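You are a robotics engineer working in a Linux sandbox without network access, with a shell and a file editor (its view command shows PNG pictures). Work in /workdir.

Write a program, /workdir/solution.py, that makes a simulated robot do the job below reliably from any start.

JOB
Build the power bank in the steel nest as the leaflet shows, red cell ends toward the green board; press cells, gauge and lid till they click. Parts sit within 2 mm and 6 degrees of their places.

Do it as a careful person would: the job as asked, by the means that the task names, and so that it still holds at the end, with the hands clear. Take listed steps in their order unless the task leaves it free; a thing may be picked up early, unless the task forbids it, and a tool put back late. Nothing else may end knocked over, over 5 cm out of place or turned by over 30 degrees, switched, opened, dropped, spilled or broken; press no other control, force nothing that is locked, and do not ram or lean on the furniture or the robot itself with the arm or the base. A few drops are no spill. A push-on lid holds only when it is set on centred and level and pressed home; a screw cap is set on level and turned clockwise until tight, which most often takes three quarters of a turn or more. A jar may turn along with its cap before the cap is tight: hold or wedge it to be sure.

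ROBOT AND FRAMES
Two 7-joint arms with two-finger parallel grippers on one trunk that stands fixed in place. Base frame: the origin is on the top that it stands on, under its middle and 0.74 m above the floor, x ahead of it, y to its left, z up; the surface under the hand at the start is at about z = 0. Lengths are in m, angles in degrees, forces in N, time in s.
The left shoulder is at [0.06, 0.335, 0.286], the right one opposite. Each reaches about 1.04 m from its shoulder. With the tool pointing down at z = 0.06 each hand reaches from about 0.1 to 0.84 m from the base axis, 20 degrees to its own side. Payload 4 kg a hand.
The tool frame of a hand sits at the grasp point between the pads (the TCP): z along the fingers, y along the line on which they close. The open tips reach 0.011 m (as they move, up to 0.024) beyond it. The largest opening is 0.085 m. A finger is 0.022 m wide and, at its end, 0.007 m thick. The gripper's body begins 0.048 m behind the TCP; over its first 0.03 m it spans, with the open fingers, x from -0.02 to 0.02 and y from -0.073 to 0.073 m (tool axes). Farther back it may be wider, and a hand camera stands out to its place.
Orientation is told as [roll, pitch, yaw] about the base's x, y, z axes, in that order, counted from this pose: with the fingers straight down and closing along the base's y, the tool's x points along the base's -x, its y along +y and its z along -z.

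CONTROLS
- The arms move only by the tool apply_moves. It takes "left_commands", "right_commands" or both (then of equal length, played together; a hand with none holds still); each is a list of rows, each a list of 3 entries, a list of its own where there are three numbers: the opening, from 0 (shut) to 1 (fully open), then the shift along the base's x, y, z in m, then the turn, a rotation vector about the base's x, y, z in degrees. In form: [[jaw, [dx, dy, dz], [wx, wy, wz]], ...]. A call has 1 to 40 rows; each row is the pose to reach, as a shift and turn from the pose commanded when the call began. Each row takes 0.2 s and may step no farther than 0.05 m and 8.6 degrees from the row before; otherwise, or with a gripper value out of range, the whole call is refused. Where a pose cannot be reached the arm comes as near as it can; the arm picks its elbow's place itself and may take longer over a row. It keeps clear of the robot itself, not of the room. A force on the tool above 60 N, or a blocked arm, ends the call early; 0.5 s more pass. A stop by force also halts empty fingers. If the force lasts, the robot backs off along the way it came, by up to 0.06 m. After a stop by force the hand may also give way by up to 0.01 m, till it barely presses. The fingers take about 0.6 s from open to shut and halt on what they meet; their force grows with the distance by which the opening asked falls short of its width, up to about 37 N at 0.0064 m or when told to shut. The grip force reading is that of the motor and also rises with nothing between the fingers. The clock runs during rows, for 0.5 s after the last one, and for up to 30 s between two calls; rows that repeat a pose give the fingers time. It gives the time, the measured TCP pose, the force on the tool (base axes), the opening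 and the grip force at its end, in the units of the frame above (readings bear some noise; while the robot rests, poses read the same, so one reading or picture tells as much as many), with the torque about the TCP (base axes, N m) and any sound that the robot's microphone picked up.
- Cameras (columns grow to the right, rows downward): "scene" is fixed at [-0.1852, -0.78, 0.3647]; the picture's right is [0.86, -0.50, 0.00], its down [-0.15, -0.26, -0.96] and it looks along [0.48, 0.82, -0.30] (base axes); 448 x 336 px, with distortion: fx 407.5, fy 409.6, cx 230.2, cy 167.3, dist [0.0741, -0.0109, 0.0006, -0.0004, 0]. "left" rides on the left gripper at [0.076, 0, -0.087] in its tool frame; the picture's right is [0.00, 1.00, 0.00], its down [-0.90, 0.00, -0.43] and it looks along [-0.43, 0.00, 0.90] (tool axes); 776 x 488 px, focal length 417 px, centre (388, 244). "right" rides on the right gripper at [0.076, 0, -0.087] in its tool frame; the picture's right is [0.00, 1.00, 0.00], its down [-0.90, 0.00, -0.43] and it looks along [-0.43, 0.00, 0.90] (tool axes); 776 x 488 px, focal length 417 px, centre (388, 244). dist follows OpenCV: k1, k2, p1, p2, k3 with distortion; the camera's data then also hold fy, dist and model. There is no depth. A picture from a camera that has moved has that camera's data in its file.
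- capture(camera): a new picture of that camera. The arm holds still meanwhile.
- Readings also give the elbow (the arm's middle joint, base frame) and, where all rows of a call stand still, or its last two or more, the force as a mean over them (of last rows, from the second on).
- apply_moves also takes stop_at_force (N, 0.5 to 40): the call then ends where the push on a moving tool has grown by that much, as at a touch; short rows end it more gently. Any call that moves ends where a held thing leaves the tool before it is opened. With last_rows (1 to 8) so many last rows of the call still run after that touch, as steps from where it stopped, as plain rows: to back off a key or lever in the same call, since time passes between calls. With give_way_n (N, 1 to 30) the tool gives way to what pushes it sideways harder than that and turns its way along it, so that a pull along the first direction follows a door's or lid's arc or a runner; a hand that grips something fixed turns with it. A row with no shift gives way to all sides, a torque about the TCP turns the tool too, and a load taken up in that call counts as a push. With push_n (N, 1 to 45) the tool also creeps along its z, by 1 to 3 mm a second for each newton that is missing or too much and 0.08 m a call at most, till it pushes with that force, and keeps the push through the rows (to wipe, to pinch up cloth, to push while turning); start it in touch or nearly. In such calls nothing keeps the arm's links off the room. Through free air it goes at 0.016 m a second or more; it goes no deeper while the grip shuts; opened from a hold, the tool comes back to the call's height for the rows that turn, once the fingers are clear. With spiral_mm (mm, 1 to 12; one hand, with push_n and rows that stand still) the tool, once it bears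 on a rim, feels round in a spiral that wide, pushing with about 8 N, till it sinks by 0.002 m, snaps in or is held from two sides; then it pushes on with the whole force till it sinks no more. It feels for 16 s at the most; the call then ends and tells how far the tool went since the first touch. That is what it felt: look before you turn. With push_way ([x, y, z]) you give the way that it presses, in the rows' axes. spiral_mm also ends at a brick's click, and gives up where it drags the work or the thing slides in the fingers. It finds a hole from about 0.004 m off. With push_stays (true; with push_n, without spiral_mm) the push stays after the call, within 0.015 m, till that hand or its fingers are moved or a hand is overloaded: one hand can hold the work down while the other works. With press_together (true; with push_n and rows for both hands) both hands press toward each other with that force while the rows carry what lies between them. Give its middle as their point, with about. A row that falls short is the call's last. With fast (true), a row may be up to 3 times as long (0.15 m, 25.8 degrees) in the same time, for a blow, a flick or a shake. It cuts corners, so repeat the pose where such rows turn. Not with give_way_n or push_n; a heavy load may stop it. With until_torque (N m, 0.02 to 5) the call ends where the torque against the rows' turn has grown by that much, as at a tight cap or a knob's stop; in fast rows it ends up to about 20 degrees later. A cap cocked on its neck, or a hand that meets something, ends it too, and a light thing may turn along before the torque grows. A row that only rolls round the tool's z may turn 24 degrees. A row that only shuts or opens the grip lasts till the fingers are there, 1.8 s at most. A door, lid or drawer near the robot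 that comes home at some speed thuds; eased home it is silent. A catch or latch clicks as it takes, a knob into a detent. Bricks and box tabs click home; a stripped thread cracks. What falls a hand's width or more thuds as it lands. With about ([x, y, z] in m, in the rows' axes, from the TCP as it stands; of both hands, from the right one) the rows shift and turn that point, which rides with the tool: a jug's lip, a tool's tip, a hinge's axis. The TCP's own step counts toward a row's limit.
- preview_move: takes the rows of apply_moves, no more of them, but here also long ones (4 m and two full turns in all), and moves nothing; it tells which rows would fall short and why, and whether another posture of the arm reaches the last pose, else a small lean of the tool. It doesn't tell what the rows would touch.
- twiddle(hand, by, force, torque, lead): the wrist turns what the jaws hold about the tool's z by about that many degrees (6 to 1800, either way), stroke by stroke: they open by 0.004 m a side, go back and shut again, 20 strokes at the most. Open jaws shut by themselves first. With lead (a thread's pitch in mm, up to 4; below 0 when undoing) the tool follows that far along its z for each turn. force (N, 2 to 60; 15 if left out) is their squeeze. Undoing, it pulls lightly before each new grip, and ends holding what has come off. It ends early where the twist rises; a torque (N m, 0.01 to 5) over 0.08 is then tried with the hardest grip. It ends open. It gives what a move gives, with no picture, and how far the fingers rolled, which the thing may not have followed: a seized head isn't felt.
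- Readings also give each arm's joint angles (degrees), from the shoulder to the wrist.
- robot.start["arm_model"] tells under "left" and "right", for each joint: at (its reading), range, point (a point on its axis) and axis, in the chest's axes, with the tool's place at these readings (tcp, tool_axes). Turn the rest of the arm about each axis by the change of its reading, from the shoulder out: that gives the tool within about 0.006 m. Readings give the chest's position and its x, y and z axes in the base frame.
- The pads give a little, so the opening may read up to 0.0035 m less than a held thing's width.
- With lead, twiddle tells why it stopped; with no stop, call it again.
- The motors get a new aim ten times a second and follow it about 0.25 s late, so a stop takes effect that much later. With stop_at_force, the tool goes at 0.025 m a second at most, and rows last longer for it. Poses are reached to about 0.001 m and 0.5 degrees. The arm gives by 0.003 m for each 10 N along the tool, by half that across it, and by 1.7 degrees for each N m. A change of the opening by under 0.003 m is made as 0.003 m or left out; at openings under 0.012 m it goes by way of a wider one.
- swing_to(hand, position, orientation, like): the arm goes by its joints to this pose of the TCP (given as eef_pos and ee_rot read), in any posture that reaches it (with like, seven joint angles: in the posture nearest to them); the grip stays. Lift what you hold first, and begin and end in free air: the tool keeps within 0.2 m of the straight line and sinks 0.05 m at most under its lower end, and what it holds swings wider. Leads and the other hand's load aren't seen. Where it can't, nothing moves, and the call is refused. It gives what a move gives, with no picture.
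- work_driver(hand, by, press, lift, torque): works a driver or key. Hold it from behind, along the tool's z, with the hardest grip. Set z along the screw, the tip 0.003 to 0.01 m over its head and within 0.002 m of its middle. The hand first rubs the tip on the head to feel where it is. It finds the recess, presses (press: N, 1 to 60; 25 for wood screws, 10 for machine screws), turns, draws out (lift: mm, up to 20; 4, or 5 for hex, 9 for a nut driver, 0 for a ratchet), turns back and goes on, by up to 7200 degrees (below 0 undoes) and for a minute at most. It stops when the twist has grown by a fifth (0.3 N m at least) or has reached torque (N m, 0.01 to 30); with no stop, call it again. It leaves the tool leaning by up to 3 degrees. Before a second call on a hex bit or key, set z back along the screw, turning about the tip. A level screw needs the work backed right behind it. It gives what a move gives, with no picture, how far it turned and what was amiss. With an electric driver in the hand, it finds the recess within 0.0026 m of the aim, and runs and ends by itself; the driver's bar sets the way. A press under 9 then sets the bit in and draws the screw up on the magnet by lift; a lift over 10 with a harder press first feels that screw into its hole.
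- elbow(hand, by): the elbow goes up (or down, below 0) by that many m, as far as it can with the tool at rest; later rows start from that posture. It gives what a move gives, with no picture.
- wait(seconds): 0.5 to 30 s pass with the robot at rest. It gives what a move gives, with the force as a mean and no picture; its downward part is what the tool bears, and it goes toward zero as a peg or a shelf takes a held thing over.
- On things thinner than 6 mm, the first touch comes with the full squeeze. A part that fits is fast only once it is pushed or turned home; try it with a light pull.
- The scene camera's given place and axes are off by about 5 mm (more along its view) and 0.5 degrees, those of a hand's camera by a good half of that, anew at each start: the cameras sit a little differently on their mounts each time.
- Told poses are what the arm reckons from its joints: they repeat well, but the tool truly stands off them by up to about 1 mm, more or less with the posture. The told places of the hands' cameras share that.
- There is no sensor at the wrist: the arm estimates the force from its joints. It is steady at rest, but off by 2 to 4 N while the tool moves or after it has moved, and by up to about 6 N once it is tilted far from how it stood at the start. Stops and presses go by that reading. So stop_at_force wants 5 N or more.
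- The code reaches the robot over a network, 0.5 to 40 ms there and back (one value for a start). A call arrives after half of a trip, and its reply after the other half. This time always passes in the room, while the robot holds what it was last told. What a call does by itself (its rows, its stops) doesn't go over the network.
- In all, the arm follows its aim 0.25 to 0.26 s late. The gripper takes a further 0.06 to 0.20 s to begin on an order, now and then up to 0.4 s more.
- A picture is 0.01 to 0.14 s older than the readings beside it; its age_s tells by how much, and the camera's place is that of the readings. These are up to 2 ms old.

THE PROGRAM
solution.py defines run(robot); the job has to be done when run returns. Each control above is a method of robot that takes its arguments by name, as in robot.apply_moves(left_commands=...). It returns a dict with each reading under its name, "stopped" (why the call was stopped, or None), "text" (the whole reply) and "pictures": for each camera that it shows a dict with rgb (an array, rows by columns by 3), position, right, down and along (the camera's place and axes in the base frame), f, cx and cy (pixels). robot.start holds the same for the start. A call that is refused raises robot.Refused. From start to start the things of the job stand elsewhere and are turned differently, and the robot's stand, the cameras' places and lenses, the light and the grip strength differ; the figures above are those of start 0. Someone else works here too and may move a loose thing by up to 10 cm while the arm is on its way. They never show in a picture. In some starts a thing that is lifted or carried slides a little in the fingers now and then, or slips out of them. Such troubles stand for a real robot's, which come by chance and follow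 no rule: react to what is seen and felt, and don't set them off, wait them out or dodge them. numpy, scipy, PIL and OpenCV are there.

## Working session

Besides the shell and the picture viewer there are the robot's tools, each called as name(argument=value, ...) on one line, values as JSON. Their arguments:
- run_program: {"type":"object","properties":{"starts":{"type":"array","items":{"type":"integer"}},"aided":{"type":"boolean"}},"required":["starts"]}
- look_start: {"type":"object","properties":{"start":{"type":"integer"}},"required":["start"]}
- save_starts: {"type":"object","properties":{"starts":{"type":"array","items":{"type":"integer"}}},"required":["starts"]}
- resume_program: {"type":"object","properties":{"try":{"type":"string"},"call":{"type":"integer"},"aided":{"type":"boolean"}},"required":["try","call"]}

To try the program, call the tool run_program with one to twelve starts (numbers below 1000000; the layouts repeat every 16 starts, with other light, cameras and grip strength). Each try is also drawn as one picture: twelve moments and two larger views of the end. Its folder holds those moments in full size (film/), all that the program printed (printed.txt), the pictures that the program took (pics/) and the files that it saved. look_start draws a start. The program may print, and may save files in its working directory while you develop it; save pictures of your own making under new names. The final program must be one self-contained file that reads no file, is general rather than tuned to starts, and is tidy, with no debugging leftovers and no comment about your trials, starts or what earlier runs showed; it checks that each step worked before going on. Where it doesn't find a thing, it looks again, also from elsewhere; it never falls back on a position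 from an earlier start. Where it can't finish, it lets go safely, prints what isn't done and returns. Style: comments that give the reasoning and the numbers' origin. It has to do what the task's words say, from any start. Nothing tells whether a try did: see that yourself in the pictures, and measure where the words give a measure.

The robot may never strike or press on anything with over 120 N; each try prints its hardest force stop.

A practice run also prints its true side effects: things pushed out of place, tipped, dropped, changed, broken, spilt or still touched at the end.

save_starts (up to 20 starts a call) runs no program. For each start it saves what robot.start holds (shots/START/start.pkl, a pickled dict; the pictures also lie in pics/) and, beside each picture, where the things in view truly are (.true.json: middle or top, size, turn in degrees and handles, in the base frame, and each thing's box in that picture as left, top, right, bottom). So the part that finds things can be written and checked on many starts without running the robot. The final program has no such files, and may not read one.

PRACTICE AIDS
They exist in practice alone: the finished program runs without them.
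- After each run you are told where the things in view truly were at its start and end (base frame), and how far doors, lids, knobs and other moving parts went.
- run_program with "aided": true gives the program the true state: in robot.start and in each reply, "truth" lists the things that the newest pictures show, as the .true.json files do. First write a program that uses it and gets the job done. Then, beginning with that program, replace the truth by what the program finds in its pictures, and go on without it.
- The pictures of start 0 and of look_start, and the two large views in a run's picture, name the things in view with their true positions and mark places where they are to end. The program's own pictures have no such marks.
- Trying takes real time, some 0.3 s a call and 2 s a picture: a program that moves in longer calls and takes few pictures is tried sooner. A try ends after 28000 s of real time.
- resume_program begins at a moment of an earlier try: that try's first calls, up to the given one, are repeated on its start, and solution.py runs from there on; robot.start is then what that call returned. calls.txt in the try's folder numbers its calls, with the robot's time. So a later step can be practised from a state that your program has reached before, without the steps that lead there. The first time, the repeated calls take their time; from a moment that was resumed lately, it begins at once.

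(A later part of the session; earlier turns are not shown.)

```bash
cd /workdir; cat src/40_arm.py src/60_moves.py
```

```text
# ---------------------------------------------------------------------- arms

STIFFNESS = 2.2  # N for each mm that the tool is held back from its aim, as read while pressing


class Trouble(Exception):
    """A step didn't go as planned; it may be tried again."""


class DeadEnd(Exception):
    """All that could be tried has failed."""


class Load:
    """A part between the pads: its pose in the tool's frame and its width there."""

    def __init__(self, kind, T, width):
        self.kind, self.T, self.width = kind, T, width


class View:
    """A picture with the pose of its camera and of the fingers and the load that hide part of it."""

    def __init__(self, picture, arm):
        self.rgb = picture["rgb"].astype(np.float32)
        self.centre = np.array([picture["cx"], picture["cy"]]) - 0.5  # to pixel indices
        self.focal = picture["f"]
        self.arm, self.tool, self.opening, self.load = arm, arm.tool, arm.opening, arm.load

    @property
    def camera(self):
        return self.tool @ self.arm.mount

    def fingers(self, mount=None):
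        return [(FINGER, inv(self.arm.mount if mount is None else mount) @ T) for T in finger_poses(self.opening)]

    def hand(self, but=()):
        held = [] if self.load is None or self.load in but else [self.load]
        return self.fingers() + [(load.kind.model, inv(self.arm.mount) @ load.T) for load in held]


class Arm:
    """One arm: its readings, its kinematics and the calls that move it."""

    def __init__(self, robot, side):
        self.robot, self.side = robot, side
        model = robot.start["arm_model"][side]
        chest = pose(1000 * np.array(robot.start["chest position"]), np.array(robot.start["chest axes"]).T)
        self.pivots = apply(chest, 1000 * np.array(model["point"]))
        self.axes = unit(np.array(model["axis"]) @ chest[:3, :3].T)
        self.first_joints, self.limits = np.array(model["at"]), np.array(model["range"])
        self.first_tool = chest @ pose(1000 * np.array(model["tcp"]), np.array(model["tool_axes"]).T)
        self.shoulder = self.pivots[1]
        self.heard = ""
        self.read(robot.start)
        self.aim, self.jaw = self.tool, FULLY_OPEN  # what has been commanded
        self.load = None
        self.shunned = []  # poses that have just failed, so that another way is tried next
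        self.mount, self.open_views = CAMERA_MOUNT, []
        self.calibrate(View(robot.start["pictures"][side], self))

    def read(self, reply):
        def reading(name):
            return np.array(reply[f"{self.side}_{name}"], float)

        self.tool = pose(1000 * reading("eef_pos"),
                         Rotation.from_euler("xyz", reading("ee_rot"), degrees=True).as_matrix() @ FINGERS_DOWN)
        self.opening = min(1000 * float(reading("opening")), FULLY_OPEN)
        self.force, self.joints = reading("contact_force"), reading("joint angles")
        self.heard += str(reply.get("heard") or "")

    def look(self):
        view = View(self.robot.capture(camera=self.side)["pictures"][self.side], self)
        self.calibrate(view)
        return view

    def calibrate(self, view):
        """Finds how the camera really sits (some mm and 0.2 degrees off) from the open fingers.

        The first five pictures are used together, as each shows the fingers against another ground.
        Along the view it may be 10 mm off, more than one fit can bridge, so several are begun.
        """
        def fitted(start):
            fit = Fit(lambda x: [(v, *finger, []) for v in self.open_views for finger in v.fingers(nudged(start, x))],
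                      [2.5] * 3 + [0.18] * 3, reaches=(24, 5, 3), search=900)
            return fit.score, nudged(start, fit.x)

        if view.opening > FULLY_OPEN - 0.5 and len(self.open_views) < 5:
            self.open_views.append(view)
            self.mount = max((fitted(CAMERA_MOUNT @ pose(Z * z)) for z in range(-12, 13, 4)), key=lambda f: f[0])[1]

    def forward(self, joints):
        """The tool's pose, and a point on each joint's axis with its direction."""
        T, pivots, axes = np.eye(4), [], []
        for pivot, axis, angle in zip(self.pivots, self.axes, joints - self.first_joints):
            pivots.append(T[:3, :3] @ pivot + T[:3, 3])
            axes.append(T[:3, :3] @ axis)
            step = turn(axis * angle)
            step[:3, 3] = pivot - step[:3, :3] @ pivot
            T = T @ step
        return T @ self.first_tool, np.array(pivots), np.array(axes)

    def solve(self, goal, joints):
        """The joint angles near these for a pose, or None. The third, which swivels the elbow, is kept."""
        for _ in range(25):
            T, pivots, axes = self.forward(joints)
            error = change_between(T, goal)
            if np.abs(error).max() < 0.3:
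                # The elbow mustn't be stretched or folded right up, nor the wrist straight.
                bent = 15 < joints[3] < self.limits[3, 1] - 2 and 10 < joints[5] < self.limits[5, 1] - 4
                return joints if bent else None
            slopes = np.vstack([np.radians(np.cross(axes, T[:3, 3] - pivots)).T, axes.T]) * [1, 1, 0, 1, 1, 1, 1]
            step = slopes.T @ np.linalg.solve(slopes @ slopes.T + 1e-3 * np.eye(6), error)
            joints = joints + step / max(1, np.abs(step[:6]).max() / 25)
        return None

    def posture(self, goal):
        """Joint angles for a pose, with 12 degrees to spare in each roll; None if there are none.

        The elbow is straight up, unless the wrist can only take the pose with it a little to one side.
        """
        upper, fore = norm(np.diff(self.pivots[1::2], axis=0))
        span = norm(apply(goal @ inv(self.first_tool), self.pivots[5]) - self.shoulder)
        if -0.81 < (span ** 2 - upper ** 2 - fore ** 2) / (2 * upper * fore) < 0.97:  # cosines of the elbow's range
            bearing = heading(goal[:3, 3] - self.shoulder) * self.axes[0, 2]
            for swivel in (0, 30, -30):
                joints = self.solve(goal, np.array([bearing, 25, swivel, 95, 0, 60, 0]))
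                if joints is not None and (np.abs(wrapped(joints)[::2]) < self.limits[::2, 1] - 12).all():
                    return wrapped(joints)
        return None

    def balls(self, joints):
        """The middles of balls of 55 mm radius that cover the arm, the hand and its camera."""
        tool, pivots, _ = self.forward(joints)
        chain = [pivots[1], pivots[3], pivots[5], tool[:3, 3]]
        return np.vstack([np.linspace(a, b, 7)[1:] for a, b in zip(chain, chain[1:])]
                         + [apply(tool, [(60, 0, -105), (0, 35, -50), (0, -35, -50)])])

    def order(self, control, aim, touching, **arguments):
        """Makes a call that moves the tool to a pose, and checks that it got there unless it is meant to touch."""
        try:
            reply = control(**arguments)
        except self.robot.Refused as refusal:
            raise Trouble(f"a move was refused ({refusal})")
        self.read(reply)
        if reply["stopped"] or (not touching and np.abs(change_between(aim, self.tool)).max() > 5):
            self.aim = self.tool
            raise Trouble(reply["stopped"] or f"the {self.side} arm fell short of its aim")
        self.aim = aim

    def swing(self, goal, joints):
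        """A long move by the joints. Along straight rows the elbow would drift sideways, and could meet a wall."""
        angles = Rotation.from_matrix(goal[:3, :3] @ FINGERS_DOWN).as_euler("xyz", degrees=True)
        self.order(self.robot.swing_to, goal, False, hand=self.side, position=(goal[:3, 3] / 1000).tolist(),
                   orientation=angles.tolist(), like=joints.tolist())

    def follow(self, poses, touching=False):
        """Runs through the poses, one a row.

        The rows count from the commanded pose, which isn't told. In free air the arm lands within
        about 0.3 mm of it, so a part of each miss corrects the reckoning, and all of a large one.
        """
        jaw = float(np.clip(self.jaw / FULLY_OPEN, 0, 1))
        rows = [[jaw, (c[:3] / 1000).tolist(), c[3:].tolist()] for c in (change_between(self.aim, T) for T in poses)]
        self.order(self.robot.apply_moves, poses[-1], touching, **{self.side + "_commands": rows})
        if not touching:
            self.aim = nudged(self.aim, 0.3 * change_between(self.aim, self.tool))

    def move(self, goal, step=12.0, touching=False):
        """A short straight move. Two rows at rest let the arm, which lags, come to a stand."""
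        change = change_between(self.aim, goal)
        count = int(max(norm(change[:3]) / step, norm(change[3:]) / 5)) + 1
        self.follow([nudged(self.aim, change * k / count) for k in range(1, count)] + [goal] * 3, touching)

    def set_jaw(self, opening):
        """The fingers take 0.6 s and may start 0.6 s late, so they get six rows."""
        self.jaw = min(opening, FULLY_OPEN)
        self.follow([self.aim] * 6, touching=True)

    def lower(self, goal, force=3.5, step=2.5, until=""):
        """Goes to a pose in short steps till it is held back with about that force (N) or that sound is heard.

        How far the tool lags behind its aim tells a touch more finely than the force reading, which is
        off by some N. Afterwards the push is taken off. Returns how far from the goal the tool stopped.
        """
        start, change = self.aim, change_between(self.aim, goal)
        way, count = unit(change[:3]), int(norm(change[:3]) / step) + 1
        for k in range(1, count + 1):
            self.move(nudged(start, change * k / count), step=1.3, touching=True)
            lag = (self.aim - self.tool)[:3, 3] @ way
            if max(STIFFNESS * lag, -self.force @ way - 5) > force or (until and until in self.heard):
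                break
        short = (goal - self.tool)[:3, 3] @ way
        if lag > 0.8:
            self.move(shifted(self.aim, -way * (lag - 0.4)), step=4, touching=True)
        return short

    def holds(self):
        """Empty fingers reach the opening that was asked, which is 3 mm or more under a part's width."""
        return self.load is not None and self.jaw + 1.3 < self.opening < self.load.width + 3


# ------------------------------------------------------------- getting about

TRAVEL_HEIGHT = 50.0  # for the lowest point of hand and load; the finished power bank stands 42 mm high
LOOK_SLANT = 17.0  # from the vertical: the middle of what an upright hand's camera sees beside the fingers
SWEEP = np.array([8, 5, 4, 4, 3, 3, 2])  # about how many mm a degree of each joint moves the hand's edges
ROOM = (585.0, 410.0)  # the walls stand about this far to the side of the board's middle and behind it


def upright(at, yaw):
    return pose(at) @ turn(Z * yaw) @ pose(axes=FINGERS_DOWN)


def yaw_of(tool):
    return heading(tool[:3, 1]) - 90


def lowest_of(bodies):
    return min(apply(T, model.corners)[:, 2].min() for model, T in bodies)


def lifted(bodies, tool, height, way=Z):
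    """The tool's pose, shifted if need be so that all of these bodies are above that height."""
    return shifted(tool, way * max(0, height - lowest_of(bodies)) / way[2])


class Route:
    """The poses at which a swing starts and ends, its last joint angles, the goal and the balls that it sweeps."""

    def __init__(self, start, end, joints, goal, balls):
        self.start, self.end, self.joints, self.goal, self.balls = start, end, joints, goal, balls


class Mover:
    """Takes the hands about without meeting the things, the walls or each other, and has them look round."""

    def __init__(self, robot):
        self.arms = [Arm(robot, side) for side in ("left", "right")]
        self.active = self.arms[0]
        self.world = World()

    def bulk(self, arm, tool):
        load = [] if arm.load is None else [(arm.load.kind.model, tool @ arm.load.T)]
        return hand_bulk(tool, max(arm.jaw, arm.opening)) + load

    def in_room(self, balls):
        if self.world.board is None:
            return True
        local = apply(inv(self.world.board.T), balls)
        return np.abs(local[:, 0]).max() < ROOM[0] - 55 and local[:, 1].max() < ROOM[1] - 55

    def keeps_off(self, bodies, gap, only=None):
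        """Whether these bodies leave that gap to the things; the stand's shape has its own gap built in."""
        stand = self.world.stand
        return self.world.clearance(bodies, [stand], only) > gap and self.world.clearance(bodies, only=[STAND]) > 0

    def reaches(self, arm, tool):
        """Whether the arm can take that pose, with room for the open hand beside the leaflet and the stand."""
        joints = arm.posture(tool)
        return (joints is not None and self.in_room(arm.balls(joints))
                and all(norm(change_between(tool, T)) > 22 for T in arm.shunned)
                and self.keeps_off(hand_bulk(tool, FULLY_OPEN), 8, [LEAFLET]))

    def route(self, arm, goal, avoid=None):
        """The lowest clear way to a pose, or None: straight up, a swing across and straight down."""
        ending = arm.posture(goal)
        for extra in () if ending is None else (0, 15, 50, 120, 220):
            start, end = [lifted(self.bulk(arm, T), T, TRAVEL_HEIGHT + extra) for T in (arm.aim, goal)]
            first, last = arm.solve(start, arm.joints), arm.solve(end, ending)
            if first is None or last is None:
                continue
            postures = np.linspace(first, last, int(np.abs((last - first) * SWEEP).sum() / 25) + 2)
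            bulks = [self.bulk(arm, arm.forward(joints)[0]) for joints in postures]
            balls = np.vstack([arm.balls(joints) for joints in [*postures, ending]])
            # Before the leaflet is known, the swing mustn't sag much under its ends either.
            height = TRAVEL_HEIGHT - 3 if self.world.board else min(arm.aim[2, 3], goal[2, 3]) - 25
            if (self.in_room(balls) and (avoid is None or cdist(balls, avoid).min() > 115)
                    and all(lowest_of(bulk) > height and self.keeps_off(bulk, 5) for bulk in bulks[1:])):
                return Route(start, end, last, goal, balls)
        return None

    def go_along(self, arm, route, jaw=None):
        """The fingers only move to a new opening once they are up."""
        if route.start[2, 3] > arm.aim[2, 3] + 1:
            arm.move(route.start, step=20)
        arm.swing(route.end, route.joints)
        arm.jaw = arm.jaw if jaw is None else jaw
        arm.move(route.goal, step=15)

    def make_way(self, idle, swept, busy):
        """Parks the idle arm high up, close to its shoulder and as far as can be from where the other will go.

        Till the board tells where the walls are, it only draws back along the line on which it stands.
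        """
        if cdist(idle.balls(idle.joints), swept).min() > 150:
            return True
        bearings = [heading(idle.aim[:3, 3] - idle.shoulder)] if self.world.board is None else range(-75, 90, 15)
        options = []
        for bearing, twist in itertools.product(bearings, (0, 90, 180, 270)):
            goal = upright((*apply(pose(idle.shoulder) @ turn(Z * bearing), 270 * X)[:2], 470), bearing + twist)
            if self.reaches(idle, goal):
                joints = idle.posture(goal)
                gap = cdist(idle.balls(joints), swept).min()
                options.append((min(gap, 230) - 0.1 * np.abs(joints - idle.joints).sum(), gap, goal))
        for _, gap, goal in sorted(options, key=lambda option: -option[0])[:8]:
            route = gap > 115 and self.route(idle, goal, busy.balls(busy.joints))
            if route:
                self.go_along(idle, route)
                return True
        return False

    def can_travel(self, arm, goal, jaw=None):
        """Takes an arm to a pose if there is a clear way, and tells whether there was."""
        route = self.route(arm, goal)
        arm.shunned.append(goal)
        if not (route and self.make_way(self.arms[arm is self.arms[0]], route.balls, arm)):
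            return False
        self.active = arm
        self.go_along(arm, route, jaw)
        arm.shunned.pop()
        return True

    def travel(self, arm, goal, jaw=None):
        if not self.can_travel(arm, goal, jaw):
            raise Trouble(f"the {arm.side} arm has no clear way")

    def forgive(self):
        for arm in self.arms:
            arm.shunned.clear()

    def effort(self, arm, tool):
        """A rough price of getting to a pose: the turn of the hand, and a change of arms."""
        return 0.012 * abs(wrapped(yaw_of(tool) - yaw_of(arm.aim))) + 2 * (arm is not self.active)

    def look_at(self, point, height, across=None, asides=(0,)):
        """Pictures of a point from that far above it, one for each step aside; none if they can't be had.

        across is the heading along which they should be wide. Where there is no room above the point,
        the hand leans toward the board's middle.
        """
        options = []
        arms = self.arms if self.active.load is None else [self.active]
        leans = (0,) if self.world.board is None else (0, 15, 30)
        for arm, twist, lean in itertools.product(arms, range(0, 360, 30), leans):
            yaw = (yaw_of(arm.aim) if across is None else across + 90) + twist
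            back = np.tan(np.radians(LOOK_SLANT)) * height
            toward = heading(self.world.board.T[:3, 3] - point) if lean else 0
            frame = pose(point) @ turn(apply(turn(Z * toward), Y * lean))
            tools = [frame @ upright(Z * height, yaw) @ pose(back * X + aside * Y - CAMERA_MOUNT[:3, 3])
                     for aside in asides]
            tools = [lifted(hand_bulk(T, FULLY_OPEN), T, TRAVEL_HEIGHT, frame[:3, 2]) for T in tools]
            tools.sort(key=lambda T: norm((T - arm.aim)[:3, 3]))
            askew = 0 if across is None else 6 * abs(np.sin(np.radians(twist)))
            options.append((self.effort(arm, tools[0]) + askew + 0.4 * lean, arm, tools))
        for _, arm, tools in sorted(options, key=lambda option: option[0]):
            if all(self.reaches(arm, tool) for tool in tools):
                jaw = FULLY_OPEN if arm.load is None else None
                views = [arm.look() for tool in tools if self.can_travel(arm, tool, jaw)]
                if len(views) == len(tools):
                    return views
        return []

    def find_workplace(self):
        """Looks between the robot and where its hands wait, from above the leaflet's top (265 mm).

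        The cell cradles alone fit the board either way round, so the nest has to be found on it too.
        """
        views = [arm.open_views[0] for arm in self.arms]
        ahead = turn(Z * heading(sum(arm.tool[:3, 3] for arm in self.arms)))
        for arm in self.arms:
            arm.move(shifted(arm.aim, Z * max(0, 310 - arm.aim[2, 3])), step=30)
        for spot in ((310, 0), (310, 170), (310, -170), (420, 0), (220, 0), (400, 280), (400, -280)):
            views += self.look_at(apply(ahead, (*spot, 0)), 400, heading(ahead[:3, 1]))
            if self.world.find_board(views) and self.world.find_nest(views):
                return
            self.world = World()
        raise Trouble("the nest wasn't found")

    def survey(self, near=None):
        """Yields pictures all over the board and the table round it, again and again from other sides."""
        board = self.world.board.T
        if near is not None:
            for twist in (0, 90):
                yield from self.look_at(near * [1, 1, 0], 260, yaw_of(self.active.aim) + 90 + twist)
        rounds = [(0, [(x, y) for x, ys in ((-230, (70, -110)), (0, (-110, 70)), (230, (70, -110))) for y in ys]),
                  (90, [(x, y) for y, way in ((20, 1), (-190, -1)) for x in (-390, -130, 130, 390)[::way]]),
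                  (45, [(x, y) for x in (-420, -210, 0, 210, 420) for y in (110, -60, -230)])]
        for twist, spots in rounds:
            spots = [apply(board, (*spot, 0)) for spot in spots]
            for spot in spots if near is None else sorted(spots, key=lambda s: norm(s - near)):
                yield from self.look_at(spot, 290, heading(board[:3, 0]) + twist)
```

```bash
cd /workdir; cat src/70_plan.py src/80_job.py
```

```text
# ------------------------------------------------------------ choosing a grip

SQUEEZE = 3.5  # mm under a part's width: about 20 N
LEAST_OPENING = 12.0  # to get to a smaller one the fingers first open wider
DETOUR = 14.0  # the price of putting a part down for a new grip: more than that of any second choice


def upward(tool):
    """The steepest way along which the pads slide off what is between them."""
    return unit(Z - tool[:3, 1] * tool[2, 1])


def release_opening(width):
    return max(LEAST_OPENING, width + 4)


def overhang(kind, rest, tool, width):
    """How far the pads reach below a part that rests so; tool is in the part's frame. They touch as if square."""
    pads = apply(rest @ tool, box((-11, 11), (-width / 2, width / 2), (tip_reach(width),)))
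    return apply(rest, kind.model.corners)[:, 2].min() - pads[:, 2].min()


def turning_grips(kind, lying, yaw, width):
    """Yields (grip, rest): pinches that suit a part both as it lies and as it will rest when it is put down.

    The part may be turned about the line between the pads, by a quarter turn at the most; then the hand
    leans to one side before and to the other after it. Without a turn, a lean keeps the hand off the
    leaflet. The pads should cover much of the part, but one of their corners is low each time, so a small
    part has to be let go a little above the floor.
    """
    frame = turn(Z * yaw)
    up = (lying @ frame)[2, :3]
    if abs(up[1]) > 0.45:
        return
    now = np.degrees(np.arctan2(up[0], up[2]))
    grid = box(np.arange(-45, 45, 0.6), (0,), np.arange(-45, 45, 0.6))
    contact = grid[kind.model.depth_inside(apply(frame, grid + Y * (width / 2 - 0.3))) > 0]
    spots = contact.mean(0) + box(np.arange(-14, 14, 0.4), (0,), np.arange(-14, 14, 0.4))
    contact = np.random.default_rng(0).permutation(contact)[:150]
    off = spots - spots.mean(0)
    for then in (a for a in (0, 90, -90, 180, -180) if abs(now - a) < 115 and abs(a) < abs(now) + 45):
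        rest = turn(Y * -then) @ inv(frame)
        for lean in (0, -10, 10, -16, 16) if abs(now - then) > 45 else (0, -22, 22):
            tilt = (now + then) / 2 + lean
            on_pad = (contact - spots[:, None]) @ turn(Y * tilt)[:3, :3]
            cover = np.clip(np.minimum(11 - np.abs(on_pad[..., 0]), on_pad[..., 2]), 0, 3).mean(1)
            before, after = [overhang(kind, T, Grip((0, 0, 0), yaw, width, tilt).tool, width)
                             - spots @ (T @ frame)[2, :3] for T in (lying, rest)]
            fall = np.maximum(0, after + 0.8)
            price = 3 / (cover + 1e-6) + 0.1 * fall + 0.02 * abs(lean) + 2 * DETOUR * abs(then) / 90
            # For a thin part the pads may brush the floor (the arm gives way). Other choices keep
            # farther off it, or have the part toward either edge of the pads.
            for raised, pull in itertools.product((-0.4, 0.5, 2, 3.5), (0, -1, 1)):
                fit = np.flatnonzero((before < -raised) & (fall <= kind.fall) & (cover > 0.08))
                if len(fit):
                    best = fit[np.argmin((price + 0.004 * norm(off) + 0.1 * pull * off @ turn(Y * now)[:3, 0])[fit])]
                    for side in (1, -1):
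                        yield Grip(apply(frame, spots[best]), yaw + 90 - 90 * side, width, side * tilt,
                                   price[best] + abs(pull)), rest


class Plan:
    """How to take a part, and where to put it down for a new grip if it can't go straight to its seat."""

    def __init__(self, arm, grip, lying, opening, stage):
        self.arm, self.grip, self.lying, self.opening, self.stage = arm, grip, lying, opening, stage


class Planner(Mover):
    def approach(self, part, tool, width):
        """The price of the tightness round a grip, and the opening with which to go down to it."""
        closed = self.world.clearance(hand_bulk(tool, width), [part])
        options = []
        for spare in (14, 9, 5):
            opening = max(LEAST_OPENING, width + spare)
            gap = min([closed] + [self.world.clearance(hand_bulk(shifted(tool, upward(tool) * up), opening), [part])
                                  for up in (0, 8, 18)])
            # A slight overlap may be an error of measure, and the hand feels its way down anyway.
            price = np.inf if gap < -1.5 else 1.5 * max(0, 2 - gap) + 12 * max(0, -gap)
            options.append((price + 0.25 * (14 - spare), opening))
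            if gap > 2 or closed < -1.5:
                break
        return min(options)

    def release_height(self, load, goal):
        """How far above its seat a part must be let go for the fingers to open freely; None if that is too far."""
        height = 0.0
        while height < load.kind.drop + 0.2:
            tool = shifted(goal, Z * height) @ inv(load.T)
            gap = min(self.world.clearance(hand_bulk(tool, opening))
                      for opening in (load.width, release_opening(load.width)))
            if gap > 0.3:
                return height
            height += 0.4 - gap
        return None

    def has_room(self, arm, tool, opening):
        return (self.reaches(arm, tool) and self.reaches(arm, shifted(tool, Z * 40))
                and self.world.clearance(hand_bulk(shifted(tool, Z * 5), opening)) > 3)

    def free_place(self, arm, load, rest, start):
        """A pose on the bare board at which this hand can put its load down.

        If the part won't be upright there, a hand must also have room to turn it further.
        """
        board, kind, model = self.world.board.T, load.kind, load.kind.model
        taken = cKDTree(np.vstack([apply(t.T, t.kind.model.points)[:, :2] for t in self.world.things]))
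        rest = shifted(rest, Z * (BOARD_TOP - apply(rest, model.corners)[:, 2].min()))
        fall = max(0, overhang(kind, rest, inv(load.T), load.width))
        sequels = {tuple(grip.tool[:3, :3].round(1).flat): grip for pinch in kind.pinches
                   for grip, after in turning_grips(kind, rest, *pinch) if after[2, 2] > rest[2, 2] + 0.5}
        options = []
        for x, y, yaw in itertools.product(range(-240, 241, 20), range(-120, 121, 20), range(0, 360, 30)):
            T = board @ pose((x, y, 0)) @ turn(Z * yaw) @ rest
            room = taken.query(apply(T, model.points[::9])[:, :2])[0].min()
            if room > 16:
                tool = shifted(T, Z * fall) @ inv(load.T)
                options.append((0.01 * np.hypot(x, y) + 0.2 * max(0, 30 - room)
                                + 0.01 * abs(wrapped(yaw_of(tool) - yaw_of(start))), T, tool))
        for _, T, tool in sorted(options, key=lambda option: option[0])[:400]:
            if (self.has_room(arm, tool, load.width + 10) and self.world.clearance([(model, shifted(T, Z))]) > 0.5
                    and sum(self.has_room(other, T @ grip.tool, grip.width + 14) for grip in sequels.values()
                            for other in self.arms) >= len(sequels) / 2):
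                return T
        return None

    def ways(self, part, goal, direct):
        """Yields (price, arm, grip, lying, rest) for taking a part straight to its seat, or else to a free place."""
        kind = part.kind
        poses = kind.alike(part.T)
        for lying in (T for T in poses if T[2, 2] > max(P[2, 2] for P in poses) - 0.9):
            # Of two ways round that look the same, the one nearer to the seat's is taken.
            spin = 0.02 * norm(turn_of(goal @ inv(lying))) * (kind is GAUGE)
            found = [(grip, None if direct else np.eye(4)) for grip in kind.holds if lying[2, 2] > 0.8 or not direct]
            if not direct:
                found += [way for pinch in kind.pinches for way in turning_grips(kind, lying, *pinch)]
            for (grip, rest), arm in itertools.product(found, self.arms):
                tool = lying @ grip.tool
                if tool[2, 2] < -0.45 and abs(tool[2, 1]) < 0.6:
                    price = grip.penalty + spin + 6 * abs(tool[2, 1]) + self.effort(arm, tool)
                    if part.laid and not direct and abs(rest[2, 2] - lying[2, 2]) < 0.3:
                        price += 2 * DETOUR  # it has been given room already
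                    yield price + DETOUR * (not direct), arm, grip, lying, rest

    def plan(self, part, goal):
        """The cheapest way to get a part to its seat, or at least nearer to that."""
        best, least = None, np.inf
        for direct in (True, False):
            options = self.ways(part, goal, direct) if least > DETOUR else []
            for price, arm, grip, lying, rest in sorted(options, key=lambda option: option[0]):
                if price >= least:
                    break
                tool, load = lying @ grip.tool, Load(part.kind, inv(grip.tool), grip.width)
                if not all(self.reaches(arm, shifted(T, upward(T) * 38)) and arm.posture(T) is not None
                           for T in [tool] + direct * [goal @ grip.tool]):
                    continue
                tightness, opening = self.approach(part, tool, grip.width)
                if price + tightness < least:
                    stage = None if direct else self.free_place(arm, load, rest, tool)
                    if (self.release_height(load, goal) if direct else stage) is not None:
                        best, least = Plan(arm, grip, lying, opening, stage), price + tightness
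        if best is None:
            self.forgive()
            raise Trouble(f"the fingers can't get at the {part.kind.name}")
        return best


# ------------------------------------------------------------------- the job

ATTEMPTS = 16  # for each part; one that goes well takes three: to fit, to press and to check it
FULL_PRESS = 49.0  # N; a catch takes up to 45 N, and calls are stopped at 60 N
# Where a part that stopped short of its seat is tried next: about the play that it has there, in mm.
FEEL_ROUND = [(0, 0), (0, 0), (0.7, 0), (-0.7, 0), (0, 0.7), (0, -0.7)]


class Job(Planner):
    def __init__(self, robot):
        super().__init__(robot)
        self.last_seen = None  # where to begin a search

    def find(self, kind, goal):
        """A loose part of this kind: one that lies at the goal already, or else the likeliest."""
        views = itertools.chain(self.survey(self.last_seen), self.survey())
        while not self.world.loose([kind]):
            view = next(views, None)
            if view is None:
                raise DeadEnd(f"no {kind.name} is to be seen")
            self.world.notice(view, kind)
        return max(self.world.loose([kind]), key=lambda t: t.credit + (norm((t.T - goal)[:3, 3]) < 8))

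    def inspect(self, part):
        """Measures a part and what is round it in two close pictures, taken 90 mm apart."""
        self.last_seen = part.T[:3, 3]
        views = self.look_at(part.T[:3, 3], 145 + part.kind.model.high.max(), asides=(-45, 45))
        if not views:
            self.world.things.remove(part)
            raise Trouble(f"no camera gets near the {part.kind.name}")
        if norm((part.T - self.world.nest.T)[:3, 3]) < 100:
            self.check_assembly(views)
        self.world.review(views, part)

    def check_assembly(self, views):
        if not self.world.refit_assembly(views):
            board = self.world.board.T
            views = [view for x in (-70, 70) for view in
                     self.look_at(apply(board, (x, 0, 0)), 330, heading(board[:3, 0]))]
            self.world.find_nest(views)
            raise Trouble("the nest isn't where it was")

    def pick(self, part, plan):
        arm, grip, kind = plan.arm, plan.grip, part.kind
        tool = plan.lying @ grip.tool
        self.travel(arm, shifted(tool, upward(tool) * 38), FULLY_OPEN)
        # A last look from this very posture takes out its errors, and shows if the part has just been moved.
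        fit = self.world.measure([arm.look()], kind, plan.lying, (1, 1, 0.25, 0.5, 0.5, 0.7), [part], reach=10)
        if fit.share < SEEN or norm(fit.x[:3]) > 3:
            raise Trouble(f"the {kind.name} has moved")
        part.T, tool = fit.T, fit.T @ grip.tool
        arm.shunned.append(arm.aim)
        arm.jaw = plan.opening
        arm.move(shifted(tool, upward(tool) * 26))
        arm.set_jaw(plan.opening)
        arm.move(shifted(tool, upward(tool) * 20), touching=True)
        if arm.lower(tool, force=5, step=5) > 1.6:
            raise Trouble(f"the fingers met something on their way down to the {kind.name}")
        arm.set_jaw(max(0, grip.width - SQUEEZE))
        missed = (inv(arm.tool) @ tool)[:3, 3] * [1, 0, 1]  # across their faces the pads centre the part
        arm.load = Load(kind, shifted(inv(grip.tool), missed), grip.width)
        if not arm.holds():
            arm.load = None
            arm.set_jaw(plan.opening)
            raise Trouble(f"the fingers didn't close on the {kind.name}")
        arm.shunned.pop()
        self.world.things.remove(part)
        arm.heard = ""
        arm.move(shifted(arm.aim, Z * 25), step=5)

    def refit_load(self, view):
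        """Measures how the part sits in the fingers; False if that can't be told well enough to fit it.

        The pads fix it across their faces. Along them it is either where it was or has plainly slid.
        """
        arm, load = view.arm, view.load
        if not arm.holds():
            raise Trouble(f"the {load.kind.name} has slipped out")
        kept, slid = [self.world.measure([view], load.kind, view.tool @ load.T, spread, [load], reach, view.tool)
                      for spread, reach in (((0.4, 0.1, 0.3, 0.4, 0.6, 0.3), 8), ((2.5, 0.15, 4, 0.8, 5, 0.5), 30))]
        pixels = [project(view, apply(inv(view.camera) @ fit.T, load.kind.model.corners)) for fit in (kept, slid)]
        fit = slid if slid.share > kept.share + 0.05 and norm(pixels[0] - pixels[1]).mean() > 3 else kept
        if fit.share > 0.25:
            load.T = inv(view.tool) @ fit.T
        # One picture can't tell how far a small part has slid along the line of sight.
        return fit.share > 0.25 and (fit is kept or fit.doubt[:3].max() < 0.4)

    def let_go(self, arm, goal):
        """Opens just wide enough, draws the fingers off and enters the part where it should now be."""
        load, arm.load = arm.load, None
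        part = self.world.add(load.kind, goal)
        part.laid, part.credit = True, 1.0
        arm.set_jaw(release_opening(load.width))
        arm.move(shifted(arm.aim, upward(arm.aim) * 22), step=5)

    def put_down(self, goal=None):
        """Sets the load down on the bare board, by touch."""
        arm = self.active
        if goal is None:
            held = arm.tool @ arm.load.T
            rest = np.eye(4) if held[2, 2] > 0.8 else pose(axes=held[:3, :3])
            goal = self.free_place(arm, arm.load, rest, arm.tool)
            if goal is None:
                raise Trouble(f"there is no room to put the {arm.load.kind.name} down")
        fall = max(0, overhang(arm.load.kind, goal, inv(arm.load.T), arm.load.width))
        self.travel(arm, shifted(goal, Z * (fall + 18)) @ inv(arm.load.T))
        self.refit_load(arm.look())
        tool = shifted(goal, Z * fall) @ inv(arm.load.T)
        arm.move(shifted(tool, Z * 14))
        arm.lower(shifted(tool, Z * 2), force=3, step=4)
        arm.lower(shifted(tool, -Z * 5), force=1.6, step=0.7)
        self.let_go(arm, goal)

    def insert(self, base, seat, miss):
        """Holds the load over its seat, lines the two up in one picture, lowers it and lets it go."""
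        arm, load = self.active, self.active.load
        top = max(thing.corners[:, 2].max() for thing in self.world.assembly())
        rise = top + 4 - apply(base.T @ seat, load.kind.model.corners)[:, 2].min()
        # The shell and the lid would hide the nest, and its glare their outline, so they wait beside it.
        aside = 75 * np.sign(apply(inv(base.T), arm.aim[:3, 3])[1]) * (load.kind in (SHELL, LID))
        for looks in range(4):
            hover = shifted(base.T @ pose(aside * Y) @ seat, Z * rise) @ inv(load.T)
            change = np.abs(change_between(arm.aim, hover)).max()
            if looks and change < 1.5:
                break
            if change < 20:
                arm.move(hover, step=5)
            elif not self.can_travel(arm, hover):
                return self.put_down()
            view = arm.look()
            if not self.refit_load(view):
                return self.put_down()
            self.check_assembly([view])
        goal = base.T @ seat
        height = self.release_height(load, goal)
        if height is None:
            return self.put_down()
        tool = goal @ pose((*FEEL_ROUND[miss % len(FEEL_ROUND)], 0)) @ inv(load.T)
        arm.move(shifted(tool, Z * rise))
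        arm.move(shifted(tool, Z * (rise - 2)))
        height += arm.lower(shifted(tool, Z * height), force=4 if miss == 0 else 8)
        if height > load.kind.drop + 0.7:
            arm.move(shifted(tool, Z * rise), step=4)
            raise Trouble(f"the {load.kind.name} stopped {height:.1f} mm above its seat")
        self.let_go(arm, goal)

    def press(self, part, goal, number):
        """Presses a part home with the shut fingers: till it clicks, or lightly if it has no catch.

        Further presses go toward either end of it, short of the button where it stands out of the lid.
        Returns how high above its seat the part felt; the pressed pads give by 1 mm.
        """
        kind = part.kind
        along = X if kind.model.high[0] > kind.model.high[1] else Y
        point = apply(goal, kind.top + along * kind.model.high * (0, -0.42, 0.42)[number % 3])
        options = [(arm, upright(point + Z * tip_reach(0), heading(goal[:3, :3] @ along) + side))
                   for arm in self.arms for side in (0, 180)]
        proud = max(0, part.corners[:, 2].max() - point[2])
        for arm, tool in sorted(options, key=lambda option: self.effort(*option)):
            if self.reaches(arm, tool) and self.can_travel(arm, shifted(tool, Z * (proud + 12)), jaw=0):
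                arm.set_jaw(0)
                arm.move(shifted(tool, Z * (proud + 2)), step=4, touching=True)
                arm.heard = ""
                short = arm.lower(shifted(tool, -Z * 26), FULL_PRESS if kind.clicks else 8, step=2, until="snap")
                arm.move(shifted(tool, Z * 15), step=5)
                return short - 26 + 1
        raise Trouble(f"no hand gets over the {kind.name} to press it")

    def install(self, kind, base, seat):
        """Gets one part into its seat. Each round starts from what is seen, so it also mends what went wrong."""
        misses, felt, clicked = 0, [], False
        for _ in range(ATTEMPTS):
            try:
                if self.active.load is None:
                    part = self.find(kind, base.T @ seat)
                    self.inspect(part)
                    goal = base.T @ seat
                    off, angle = (inv(goal) @ part.T)[:3, 3], kind.difference(part.T, goal)[1]
                    close = norm(off[:2]) < 2.5 and abs(off[2]) < 8 and angle < 12
                    # The job allows 2 mm and 6 degrees; the rest is kept for the errors of measure.
                    home = norm(off[:2]) < 1.5 and abs(off[2]) < 1.2 and angle < 4.5
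                    home |= close and min(felt, default=9) < 1.0 and (clicked or norm(off[:2]) < 2 and angle < 6)
                    # A catch that has taken in silence can only be told by its yielding no more.
                    if home and (clicked or len(felt) >= 3 or not kind.clicks):
                        part.base, part.seat, part.T = base, seat, goal
                        return part
                    if close and kind.top is not None and len(felt) < (6 if clicked else 3):
                        felt.append(self.press(part, goal, len(felt)))
                        clicked |= "snap" in self.active.heard
                        continue
                    if close and clicked:
                        break
                    part.credit = 0.5  # if this one can't be had, another cell may
                    plan = self.plan(part, goal)
                    self.pick(part, plan)
                    misses, felt, clicked = 0, [], False
                    if plan.stage is not None:
                        self.put_down(plan.stage)
                        continue
                if misses >= len(FEEL_ROUND):
                    self.put_down()
                    continue
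                misses += 1
                self.insert(base, seat, misses - 1)
                clicked = "snap" in self.active.heard
            except Trouble as trouble:
                print(f"{kind.name}: {trouble}")
                arm = self.active
                if arm.load is not None and not arm.holds():
                    arm.load, self.last_seen = None, arm.tool[:3, 3]
        raise DeadEnd(f"the {kind.name} couldn't be fitted")

    def steps(self):
        """The leaflet's order: (kind, the kind that it is fitted to, its pose there)."""
        yield SHELL, NEST, pose(Z * 8)
        for colour, x in SLOTS.items():
            yield PLATES[colour], SHELL, pose((x, 0, FLOOR + PLATE_HALF_HEIGHT))
        for ends, y in itertools.product((("black", "yellow"), ("yellow", "red")), (LANE, -LANE)):
            yield CELL, SHELL, pose((np.mean([SLOTS[end] for end in ends]), y, FLOOR + CELL_RADIUS - 0.2))
        yield CHARGER, SHELL, pose((74, 0, 11.7))
        yield GAUGE, CHARGER, pose((*SOCKET_AT, 1.6))
        yield BUTTON, CHARGER, pose((*RING_AT, 1.6 + BUTTON_HALF_HEIGHT))
        yield LID, SHELL, pose(Z * RIM)

    def build(self):
        self.find_workplace()
        views = list(itertools.islice(self.survey(), 6))
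        self.world.refit_board(views)
        for view in views:
            self.world.notice(view)
        fitted = {NEST: self.world.nest}
        for kind, base, seat in self.steps():
            self.last_seen = None
            self.forgive()
            fitted[kind] = self.install(kind, fitted[base], seat)

    def stand_clear(self):
        """Puts down what is still held and lifts the hand off the work."""
        arm = self.active
        for _ in range(3):
            try:
                if arm.holds():
                    self.put_down()
                return arm.move(shifted(arm.aim, Z * max(0, 160 - arm.aim[2, 3])), step=25)
            except Trouble as trouble:
                print(f"standing clear: {trouble}")


def run(robot):
    job = Job(robot)
    try:
        job.build()
        print("The power bank is built.")
    except (Trouble, DeadEnd) as trouble:
        left = [kind.name for kind, _, _ in job.steps()][sum(t.base is not None for t in job.world.things):]
        print(f"Stopped because {trouble}. Not fitted: {', '.join(left)}.")
    job.stand_clear()
```

```bash
cd /workdir; cat src/50_find.py
```

```text
# ------------------------------------------------------------ finding things

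# The range of hue (degrees) and the least saturations of the painted parts, after white balance.
HUES = dict(red=(-18, 13, (0.35, 0.5, 0.65)), orange=(13, 35, (0.45, 0.6)), yellow=(35, 65, (0.42, 0.55)),
            green=(80, 175, (0.1, 0.17, 0.28)), blue=(195, 240, (0.42, 0.55)), pink=(-35, 14, (0.17,)))
WAYS = circle(1)
SPINS = np.array([turn(Z * a)[:3, :3] for a in range(0, 360, 5)])
# A part in its seat shows 0.35 to 0.8 of its edges, one that isn't there under 0.3.
SEEN = 0.3


def patches(view, colour):
    """The convex outlines of a picture's patches of one colour, cut at several levels since the light varies."""
    rgb = cv2.GaussianBlur(view.rgb, (0, 0), 0.7) + 2
    grey = rgb.mean(2)

    def square(mm):
        return np.ones([max(3, int(mm * view.focal / view.camera[2, 3]) | 1)] * 2)

    if colour == "white":
        masks = [grey > level for level in np.geomspace(np.percentile(grey, 35), np.percentile(grey, 99), 12)]
    elif colour == "black":
        around = cv2.morphologyEx(cv2.medianBlur(grey, 5), cv2.MORPH_CLOSE, square(32))  # wider than any black part
        masks = [grey < ratio * around for ratio in (0.76, 0.66, 0.56, 0.45)]
    else:
        cast = np.median((rgb / grey[..., None])[::8, ::8], axis=(0, 1))  # most of any picture is grey
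        hue, saturation, _ = cv2.split(cv2.cvtColor((rgb / cast).astype(np.float32), cv2.COLOR_RGB2HSV))
        low, high, levels = HUES[colour]
        tinted = ((hue - low) % 360 < high - low) & (grey > 14)
        masks = [tinted & (saturation > level) for level in levels]
    outlines = []
    for mask in masks:
        mask = mask.astype(np.uint8)
        if colour in ("white", "green"):
            mask = cv2.morphologyEx(mask, cv2.MORPH_OPEN, square(0))
        if colour != "white":  # the sockets on the charger board cut its green into pieces
            mask = cv2.morphologyEx(mask, cv2.MORPH_CLOSE, square(10 if colour == "green" else 1.5))
        contours = cv2.findContours(mask, cv2.RETR_LIST, cv2.CHAIN_APPROX_SIMPLE)[0]
        outlines += [cv2.convexHull(c)[:, 0].astype(float) for c in contours if cv2.contourArea(c, True) < -6]
    return outlines


def on_level(view, pixels, z):
    """Where the rays through these pixels meet a level; rays near the horizon end 1 m away."""
    pixels = np.asarray(pixels, float)
    rays = np.append((pixels - view.centre) / view.focal, np.ones_like(pixels[..., :1]), -1) @ view.camera[:3, :3].T
    return view.camera[:3, 3] + rays * np.minimum((view.camera[2, 3] - z) / np.maximum(-rays[..., 2:], 0.01), 1000)


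def guesses(view, kind, outline, floor):
    """The (misfit, pose) at which a part that rests on the floor would have this outline.

    Outlines are compared by how far they reach in 24 directions, which also tells the shift between them.
    """
    reach = (outline @ WAYS.T).max(0) + 0.5
    middle = 2 * reach @ WAYS / len(WAYS)
    size = np.ptp(kind.patch, axis=0).max()
    found = []
    for rest in kind.rests:
        corners = apply(rest, kind.patch)
        centre = (corners.min(0) + corners.max(0)) / 2
        level = floor - apply(rest, kind.model.corners)[:, 2].min() + centre[2]
        spot = on_level(view, middle, level)
        seen = apply(inv(view.camera), spot + (corners - centre) @ SPINS.transpose(0, 2, 1))
        excess = reach - (project(view, seen) @ WAYS.T).max(1)
        shift = 2 * excess @ WAYS / len(WAYS)
        misfit = np.sqrt(((excess - shift @ WAYS.T) ** 2).mean(1)) * seen[..., 2].mean() / view.focal
        misfit /= 1.2 + 0.035 * size  # what blur, a lean and a wrong floor can add
        for k in np.flatnonzero((misfit < 1) & (misfit <= np.roll(misfit, 1)) & (misfit <= np.roll(misfit, -1))):
            at = on_level(view, middle + shift[k], level) - SPINS[k] @ centre
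            found.append((misfit[k], pose(at, SPINS[k]) @ rest))
    return found


def constellation(marks, spots, slack, least):
    """The level pose that puts the most of a thing's marks on the spots, or None; both are (x, y) lists."""
    marks, spots = [np.reshape(p, (-1, 2)) @ [1, 1j] for p in (marks, spots)]
    best, most = None, least
    for a, b in itertools.combinations(marks, 2):
        if abs(a - b) > 40:
            for i, j in np.argwhere(np.abs(np.abs(spots[:, None] - spots) - abs(a - b)) < slack):
                spin = np.exp(1j * np.angle((spots[j] - spots[i]) / (b - a)))
                origin = (spots[i] + spots[j] - spin * (a + b)) / 2
                gaps = np.abs((origin + spin * marks)[:, None] - spots).min(1)
                score = np.exp(-0.5 * (gaps / slack) ** 2).sum()
                if score > most:
                    best, most = pose((origin.real, origin.imag, 0)) @ turn(Z * np.angle(spin, deg=True)), score
    return best


class World:
    """What is known of the things on the table."""

    def __init__(self):
        self.things = []
        self.stand = self.add(STAND, np.eye(4))
        self.board = self.nest = None

    def add(self, kind, T):
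        self.things.append(Thing(kind, T))
        return self.things[-1]

    def loose(self, kinds=LOOSE):
        return [t for t in self.things if t.kind in kinds and t.base is None]

    def assembly(self):
        return [self.nest] + [t for t in self.things if t.base is not None]

    def carry_along(self, thing, T):
        """Gives a thing a new pose, and with it all that has been fitted to it."""
        for other in self.things:
            if other.base is thing:
                self.carry_along(other, T @ inv(thing.T) @ other.T)
        thing.T = T

    def floor(self, point):
        """The height of the table, the board or the assembly under a point."""
        drops = [t.kind.model.cast(apply(inv(t.T), (*point[:2], 100)), -t.T[2:3, :3])[0][0]
                 for t in self.things if t.kind in (TABLE, BOARD, NEST) or t.base is not None]
        return 100 - min(drops + [102])

    def clearance(self, bodies, but=(), only=None):
        """The least gap between some bodies and the things, up to 12 mm; below 0 where they overlap."""
        gap = 12.0
        for thing in self.things:
            if thing in but or (only is not None and thing.kind not in only):
                continue
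            shape = thing.kind.model
            for model, T in bodies:
                there = inv(thing.T) @ T
                corners = apply(there, model.corners)
                if np.maximum(shape.low - corners.max(0), corners.min(0) - shape.high).max() < gap:
                    gap = min(gap, -shape.depth_inside(apply(there, model.probes)).max(),
                              -model.depth_inside(apply(inv(there), shape.probes)).max())
        return gap

    def near(self, T, within, kinds):
        return [t for t in self.things if t.kind in kinds
                and norm(t.T[:3, 3] - T[:3, 3]) < within + t.kind.model.high.max()]

    def measure(self, views, kind, T, spread, but=(), reach=16, frame=np.eye(4), riders=()):
        """Fits a thing near the pose T to pictures; spread is in mm and degrees about the axes of frame.

        Riders are things that have been fitted to it, whose edges count as its own.
        """
        others = [t for t in self.near(T, 25 + kind.model.high.max(), LOOSE + [NEST]) if t not in [*but, *riders]]
        scenes = [(v, inv(v.camera), v.hand(but) + [(t.kind.model, inv(v.camera) @ t.T) for t in others])
                  for v in views]
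        members = [(kind.model, np.eye(4))] + [(t.kind.model, t.seat) for t in riders]
        start = inv(frame) @ T

        def layout(x):
            there = frame @ nudged(start, x)
            for view, seen, scene in scenes:
                bodies = [(model, seen @ there @ seat) for model, seat in members]
                for body in bodies:
                    yield view, *body, scene + [other for other in bodies if other is not body]

        fit = Fit(layout, spread, (reach, 5, 3), search=400)
        fit.T = frame @ nudged(start, fit.x)
        return fit

    def spots(self, views, colour, z, sizes):
        """The middles of the patches of one colour and of about these sizes, as if they lay at that height."""
        found = []
        for view in views:
            for outline in patches(view, colour):
                (x, y), radius = cv2.minEnclosingCircle(on_level(view, outline, z)[:, :2].astype(np.float32))
                if sizes[0] < 2 * radius < sizes[1] and all(norm(np.subtract(p, (x, y))) > 5 for p in found):
                    found.append((x, y))
        return found

    def find_board(self, views):
        """The pattern of the 24 pink holders tells where the board is and which way it faces."""
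        marks = [s[:, :2].mean(0) for s in BOARD.model.solids[1:]]
        T = constellation(marks, self.spots(views, "pink", BOARD_TOP + 6, (5, 34)), 3.5, 7)
        if T is not None:
            self.board = self.add(BOARD, T)
            self.refit_board(views)
        return T is not None

    def refit_board(self, views):
        """Measures the board, and the leaflet some 25 mm behind it; if that doesn't show, it gets room all round."""
        T = self.board.T = self.measure(views, BOARD, self.board.T, (1.5, 1.5, 0.7, 0.01, 0.01, 0.4), reach=8).T
        fit = self.measure(views, SHEET, T @ pose(170 * Y), (15, 4, 0.3, 0.01, 0.01, 0.8), reach=50, frame=T)
        places = [fit.T] if fit.share > 0.45 and fit.length > 600 else [T @ pose((x, 162, 0)) for x in (-28, 28)]
        self.things = [t for t in self.things if t.kind not in (TABLE, LEAFLET)]
        self.things += [Thing(TABLE, T)] + [Thing(LEAFLET, place) for place in places]

    def find_nest(self, views):
        """The nest belongs near the board's middle; if it has been pushed, its four black corners give it away."""
        home = self.board.T @ pose((0, -8, BOARD_TOP))
        tried = [home] if self.nest is None else [self.nest.T]
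        corners = constellation(np.multiply(SIGNS, (92.4, 18.4)),
                                self.spots(views, "black", home[2, 3] + 11, (28, 48)), 4.0, 2)
        if corners is not None and norm((corners - home)[:2, 3]) < 160:
            tried.append(shifted(corners, Z * home[2, 3]))
        fit = max((self.measure(views, NEST, T, (3, 3, 1, 0.1, 0.1, 1.5), self.assembly()) for T in tried),
                  key=lambda f: f.share)
        if fit.share < SEEN or fit.length < 300:
            return False
        T = max(NEST.alike(fit.T), key=lambda T: T[:3, 0] @ tried[0][:3, 0])
        self.nest = self.nest or self.add(NEST, T)
        self.carry_along(self.nest, T)
        return True

    def refit_assembly(self, views):
        """Measures the nest, the shell in it and the charger board in that; False if the nest isn't there.

        Each has about 0.3 mm of play in the one before. What is measured in the same picture as a part
        shares the camera's errors with it, so these drop out.
        """
        nest, *carriers = [t for t in self.assembly() if t.kind in (NEST, SHELL, CHARGER)]
        fit = self.measure(views, NEST, nest.T, (1.2, 1.2, 0.8, 0.15, 0.15, 0.4), [nest], riders=carriers[:1])
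        if fit.share < SEEN:
            return False
        self.carry_along(nest, fit.T)
        for thing in carriers:
            T = thing.base.T @ thing.seat
            fit = self.measure(views, thing.kind, T, (0.25, 0.25, 0.1, 0.05, 0.05, 0.2), [thing], reach=4)
            self.carry_along(thing, fit.T if fit.share > 0.25 else T)
        return True

    def explained(self, view, outline, colour, but, thorough):
        """Whether a patch belongs to something known. A thorough search also looks on top of known things."""
        pixels = outline.mean(0) + np.multiply.outer((0.3, 0.7), outline - outline.mean(0)).reshape(-1, 2)
        scene = view.hand() + [(t.kind.model, inv(view.camera) @ t.T) for t in self.things
                               if t not in but and t.kind not in (TABLE, BOARD)]
        depth, shown, _ = look_along(view, scene, pixels)
        known = np.isfinite(depth)
        if thorough:
            known &= (shown == COLOURS[colour]).all(1) | (shown == COLOURS["hand"]).all(1)
        return known.mean() > 0.55

    def candidates(self, view, kind, but=(), thorough=False):
        """The likeliest poses of parts of one kind that a picture shows, apart from the known ones."""
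        size = np.ptp(kind.patch, axis=0).max()
        found = []
        for outline in patches(view, kind.colour):
            flat = on_level(view, outline, 15)
            if 0.3 * size < norm(np.ptp(flat, axis=0)) < 2 * size + 15:
                floors = {round(self.floor(spot)) for spot in circle(6, flat.mean(0)[:2], 5)}
                tried = [guess for floor in floors for guess in guesses(view, kind, outline, floor)]
                if tried and not self.explained(view, outline, kind.colour, but, thorough):
                    found += tried
        poses = []
        for _, T in sorted(found, key=lambda guess: guess[0]):
            gaps = [kind.difference(T, P) for P in poses]
            if not any(d < 6 and a < 20 for d, a in gaps) and sum(d < 0.4 * size + 6 for d, _ in gaps) < 8:
                poses.append(T)
        return poses

    def good_fits(self, views, kind, poses, least, but=()):
        """Fits each pose and keeps those that every picture bears out and that rest on something.

        One picture alone tells the height less well than the floor does.
        """
        tilt = 3 if kind is SHELL else 6
        fits = []
        for T in poses:
            fit = self.measure(views, kind, T, (2, 2, 2.5 if len(views) > 1 else 0.7, tilt, tilt, 3), but)
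            lowest = apply(fit.T, kind.model.corners)[:, 2].min() - self.board.T[2, 3]
            if fit.share > least and fit.length > 25 and min(fit.found - 0.2 * fit.wanted) > -5 and -5 < lowest < 45:
                fits.append(fit)
        return fits

    def notice(self, view, sought=None):
        """Enters the loose parts that a picture shows at new places, and looks harder for a kind that is sought."""
        for kind in LOOSE:
            left = kind.count - sum(t.kind is kind for t in self.assembly()[1:])
            poses = self.candidates(view, kind, thorough=kind is sought) if left else []
            for fit in sorted(self.good_fits([view], kind, poses, kind.plain), key=lambda f: -f.score):
                outline = project(view, apply(inv(view.camera) @ fit.T, kind.patch))
                if (not self.explained(view, outline, kind.colour, (), kind is sought)
                        and all(norm((fit.T - t.T)[:3, 3]) > 16 for t in self.things if t.kind is kind)):
                    self.add(kind, fit.T).credit = fit.share
            # Sightings beyond the number of parts are shadows and the like, unless they are about as good.
            ranked = sorted(self.loose([kind]), key=lambda t: -t.credit)
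            for thing in ranked[left:]:
                if not left or thing.credit < 0.85 * ranked[left - 1].credit:
                    self.things.remove(thing)

    def review(self, views, part):
        """Measures a part in close pictures, in all the ways in which it may lie there, and then its neighbours."""
        kind = part.kind
        fresh = [T for view in views for T in self.candidates(view, kind, [part], thorough=True)]
        known = self.good_fits(views, kind, [part.T], SEEN if part.laid else 0.8 * kind.plain, [part])
        fits = known + self.good_fits(views, kind, fresh, 0.8 * kind.plain, [part])
        if not fits:
            self.things.remove(part)
            raise Trouble(f"the {kind.name} isn't where it was")

        def merit(fit):
            standing = max(T[2, 2] for T in kind.alike(fit.T)) > 0.9  # the usual way, and so the likelier
            return (fit.score / max(f.score for f in fits) - norm((fit.T - part.T)[:3, 3]) / 300
                    + 0.08 * standing + 0.15 * (part.laid and fit in known))

        best = max(fits, key=merit)
        # A small part's lean is hard to see, so it is taken to lie level if that fits about as well.
        T = kind.alike(best.T)[0]
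        axis = T[:3, np.argmax(np.abs(T[2, :3]))]
        lean = np.degrees(np.cross(axis * np.sign(axis[2]), Z))
        if norm(lean) < 9:
            level = self.measure(views, kind, nudged(T, np.r_[0, 0, 0, lean]), (1, 1, 1, 0.1, 0.1, 1), [part], 8)
            best = level if level.score > 0.75 * best.score else best
        part.T, part.credit = best.T, 1.0
        for other in self.near(part.T, 50 + kind.model.high.max(), LOOSE):
            if other is not part and other.base is None:
                fit = self.measure(views, other.kind, other.T, (1.5, 1.5, 1, 2, 2, 2), [other])
                if fit.share > SEEN and fit.length > 60:
                    other.T = fit.T
                elif fit.share < 0.25 and fit.wanted.sum() > 100:
                    self.things.remove(other)
        self.notice(views[0])

        # The arm's told height is off by up to 1 mm from place to place. A part that rests on the table,
        # the board or a pedestal (8 mm each) tells their height better than the board's distant fit.
        rise = (part.corners[:, 2].min() - self.board.T[2, 3] + 4) % BOARD_TOP - 4
        if abs(rise) < 2 and part.corners[:, 2].min() < 19:
            for thing in self.things:
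                if thing.kind in (TABLE, BOARD):
                    thing.T = shifted(thing.T, Z * rise)
```

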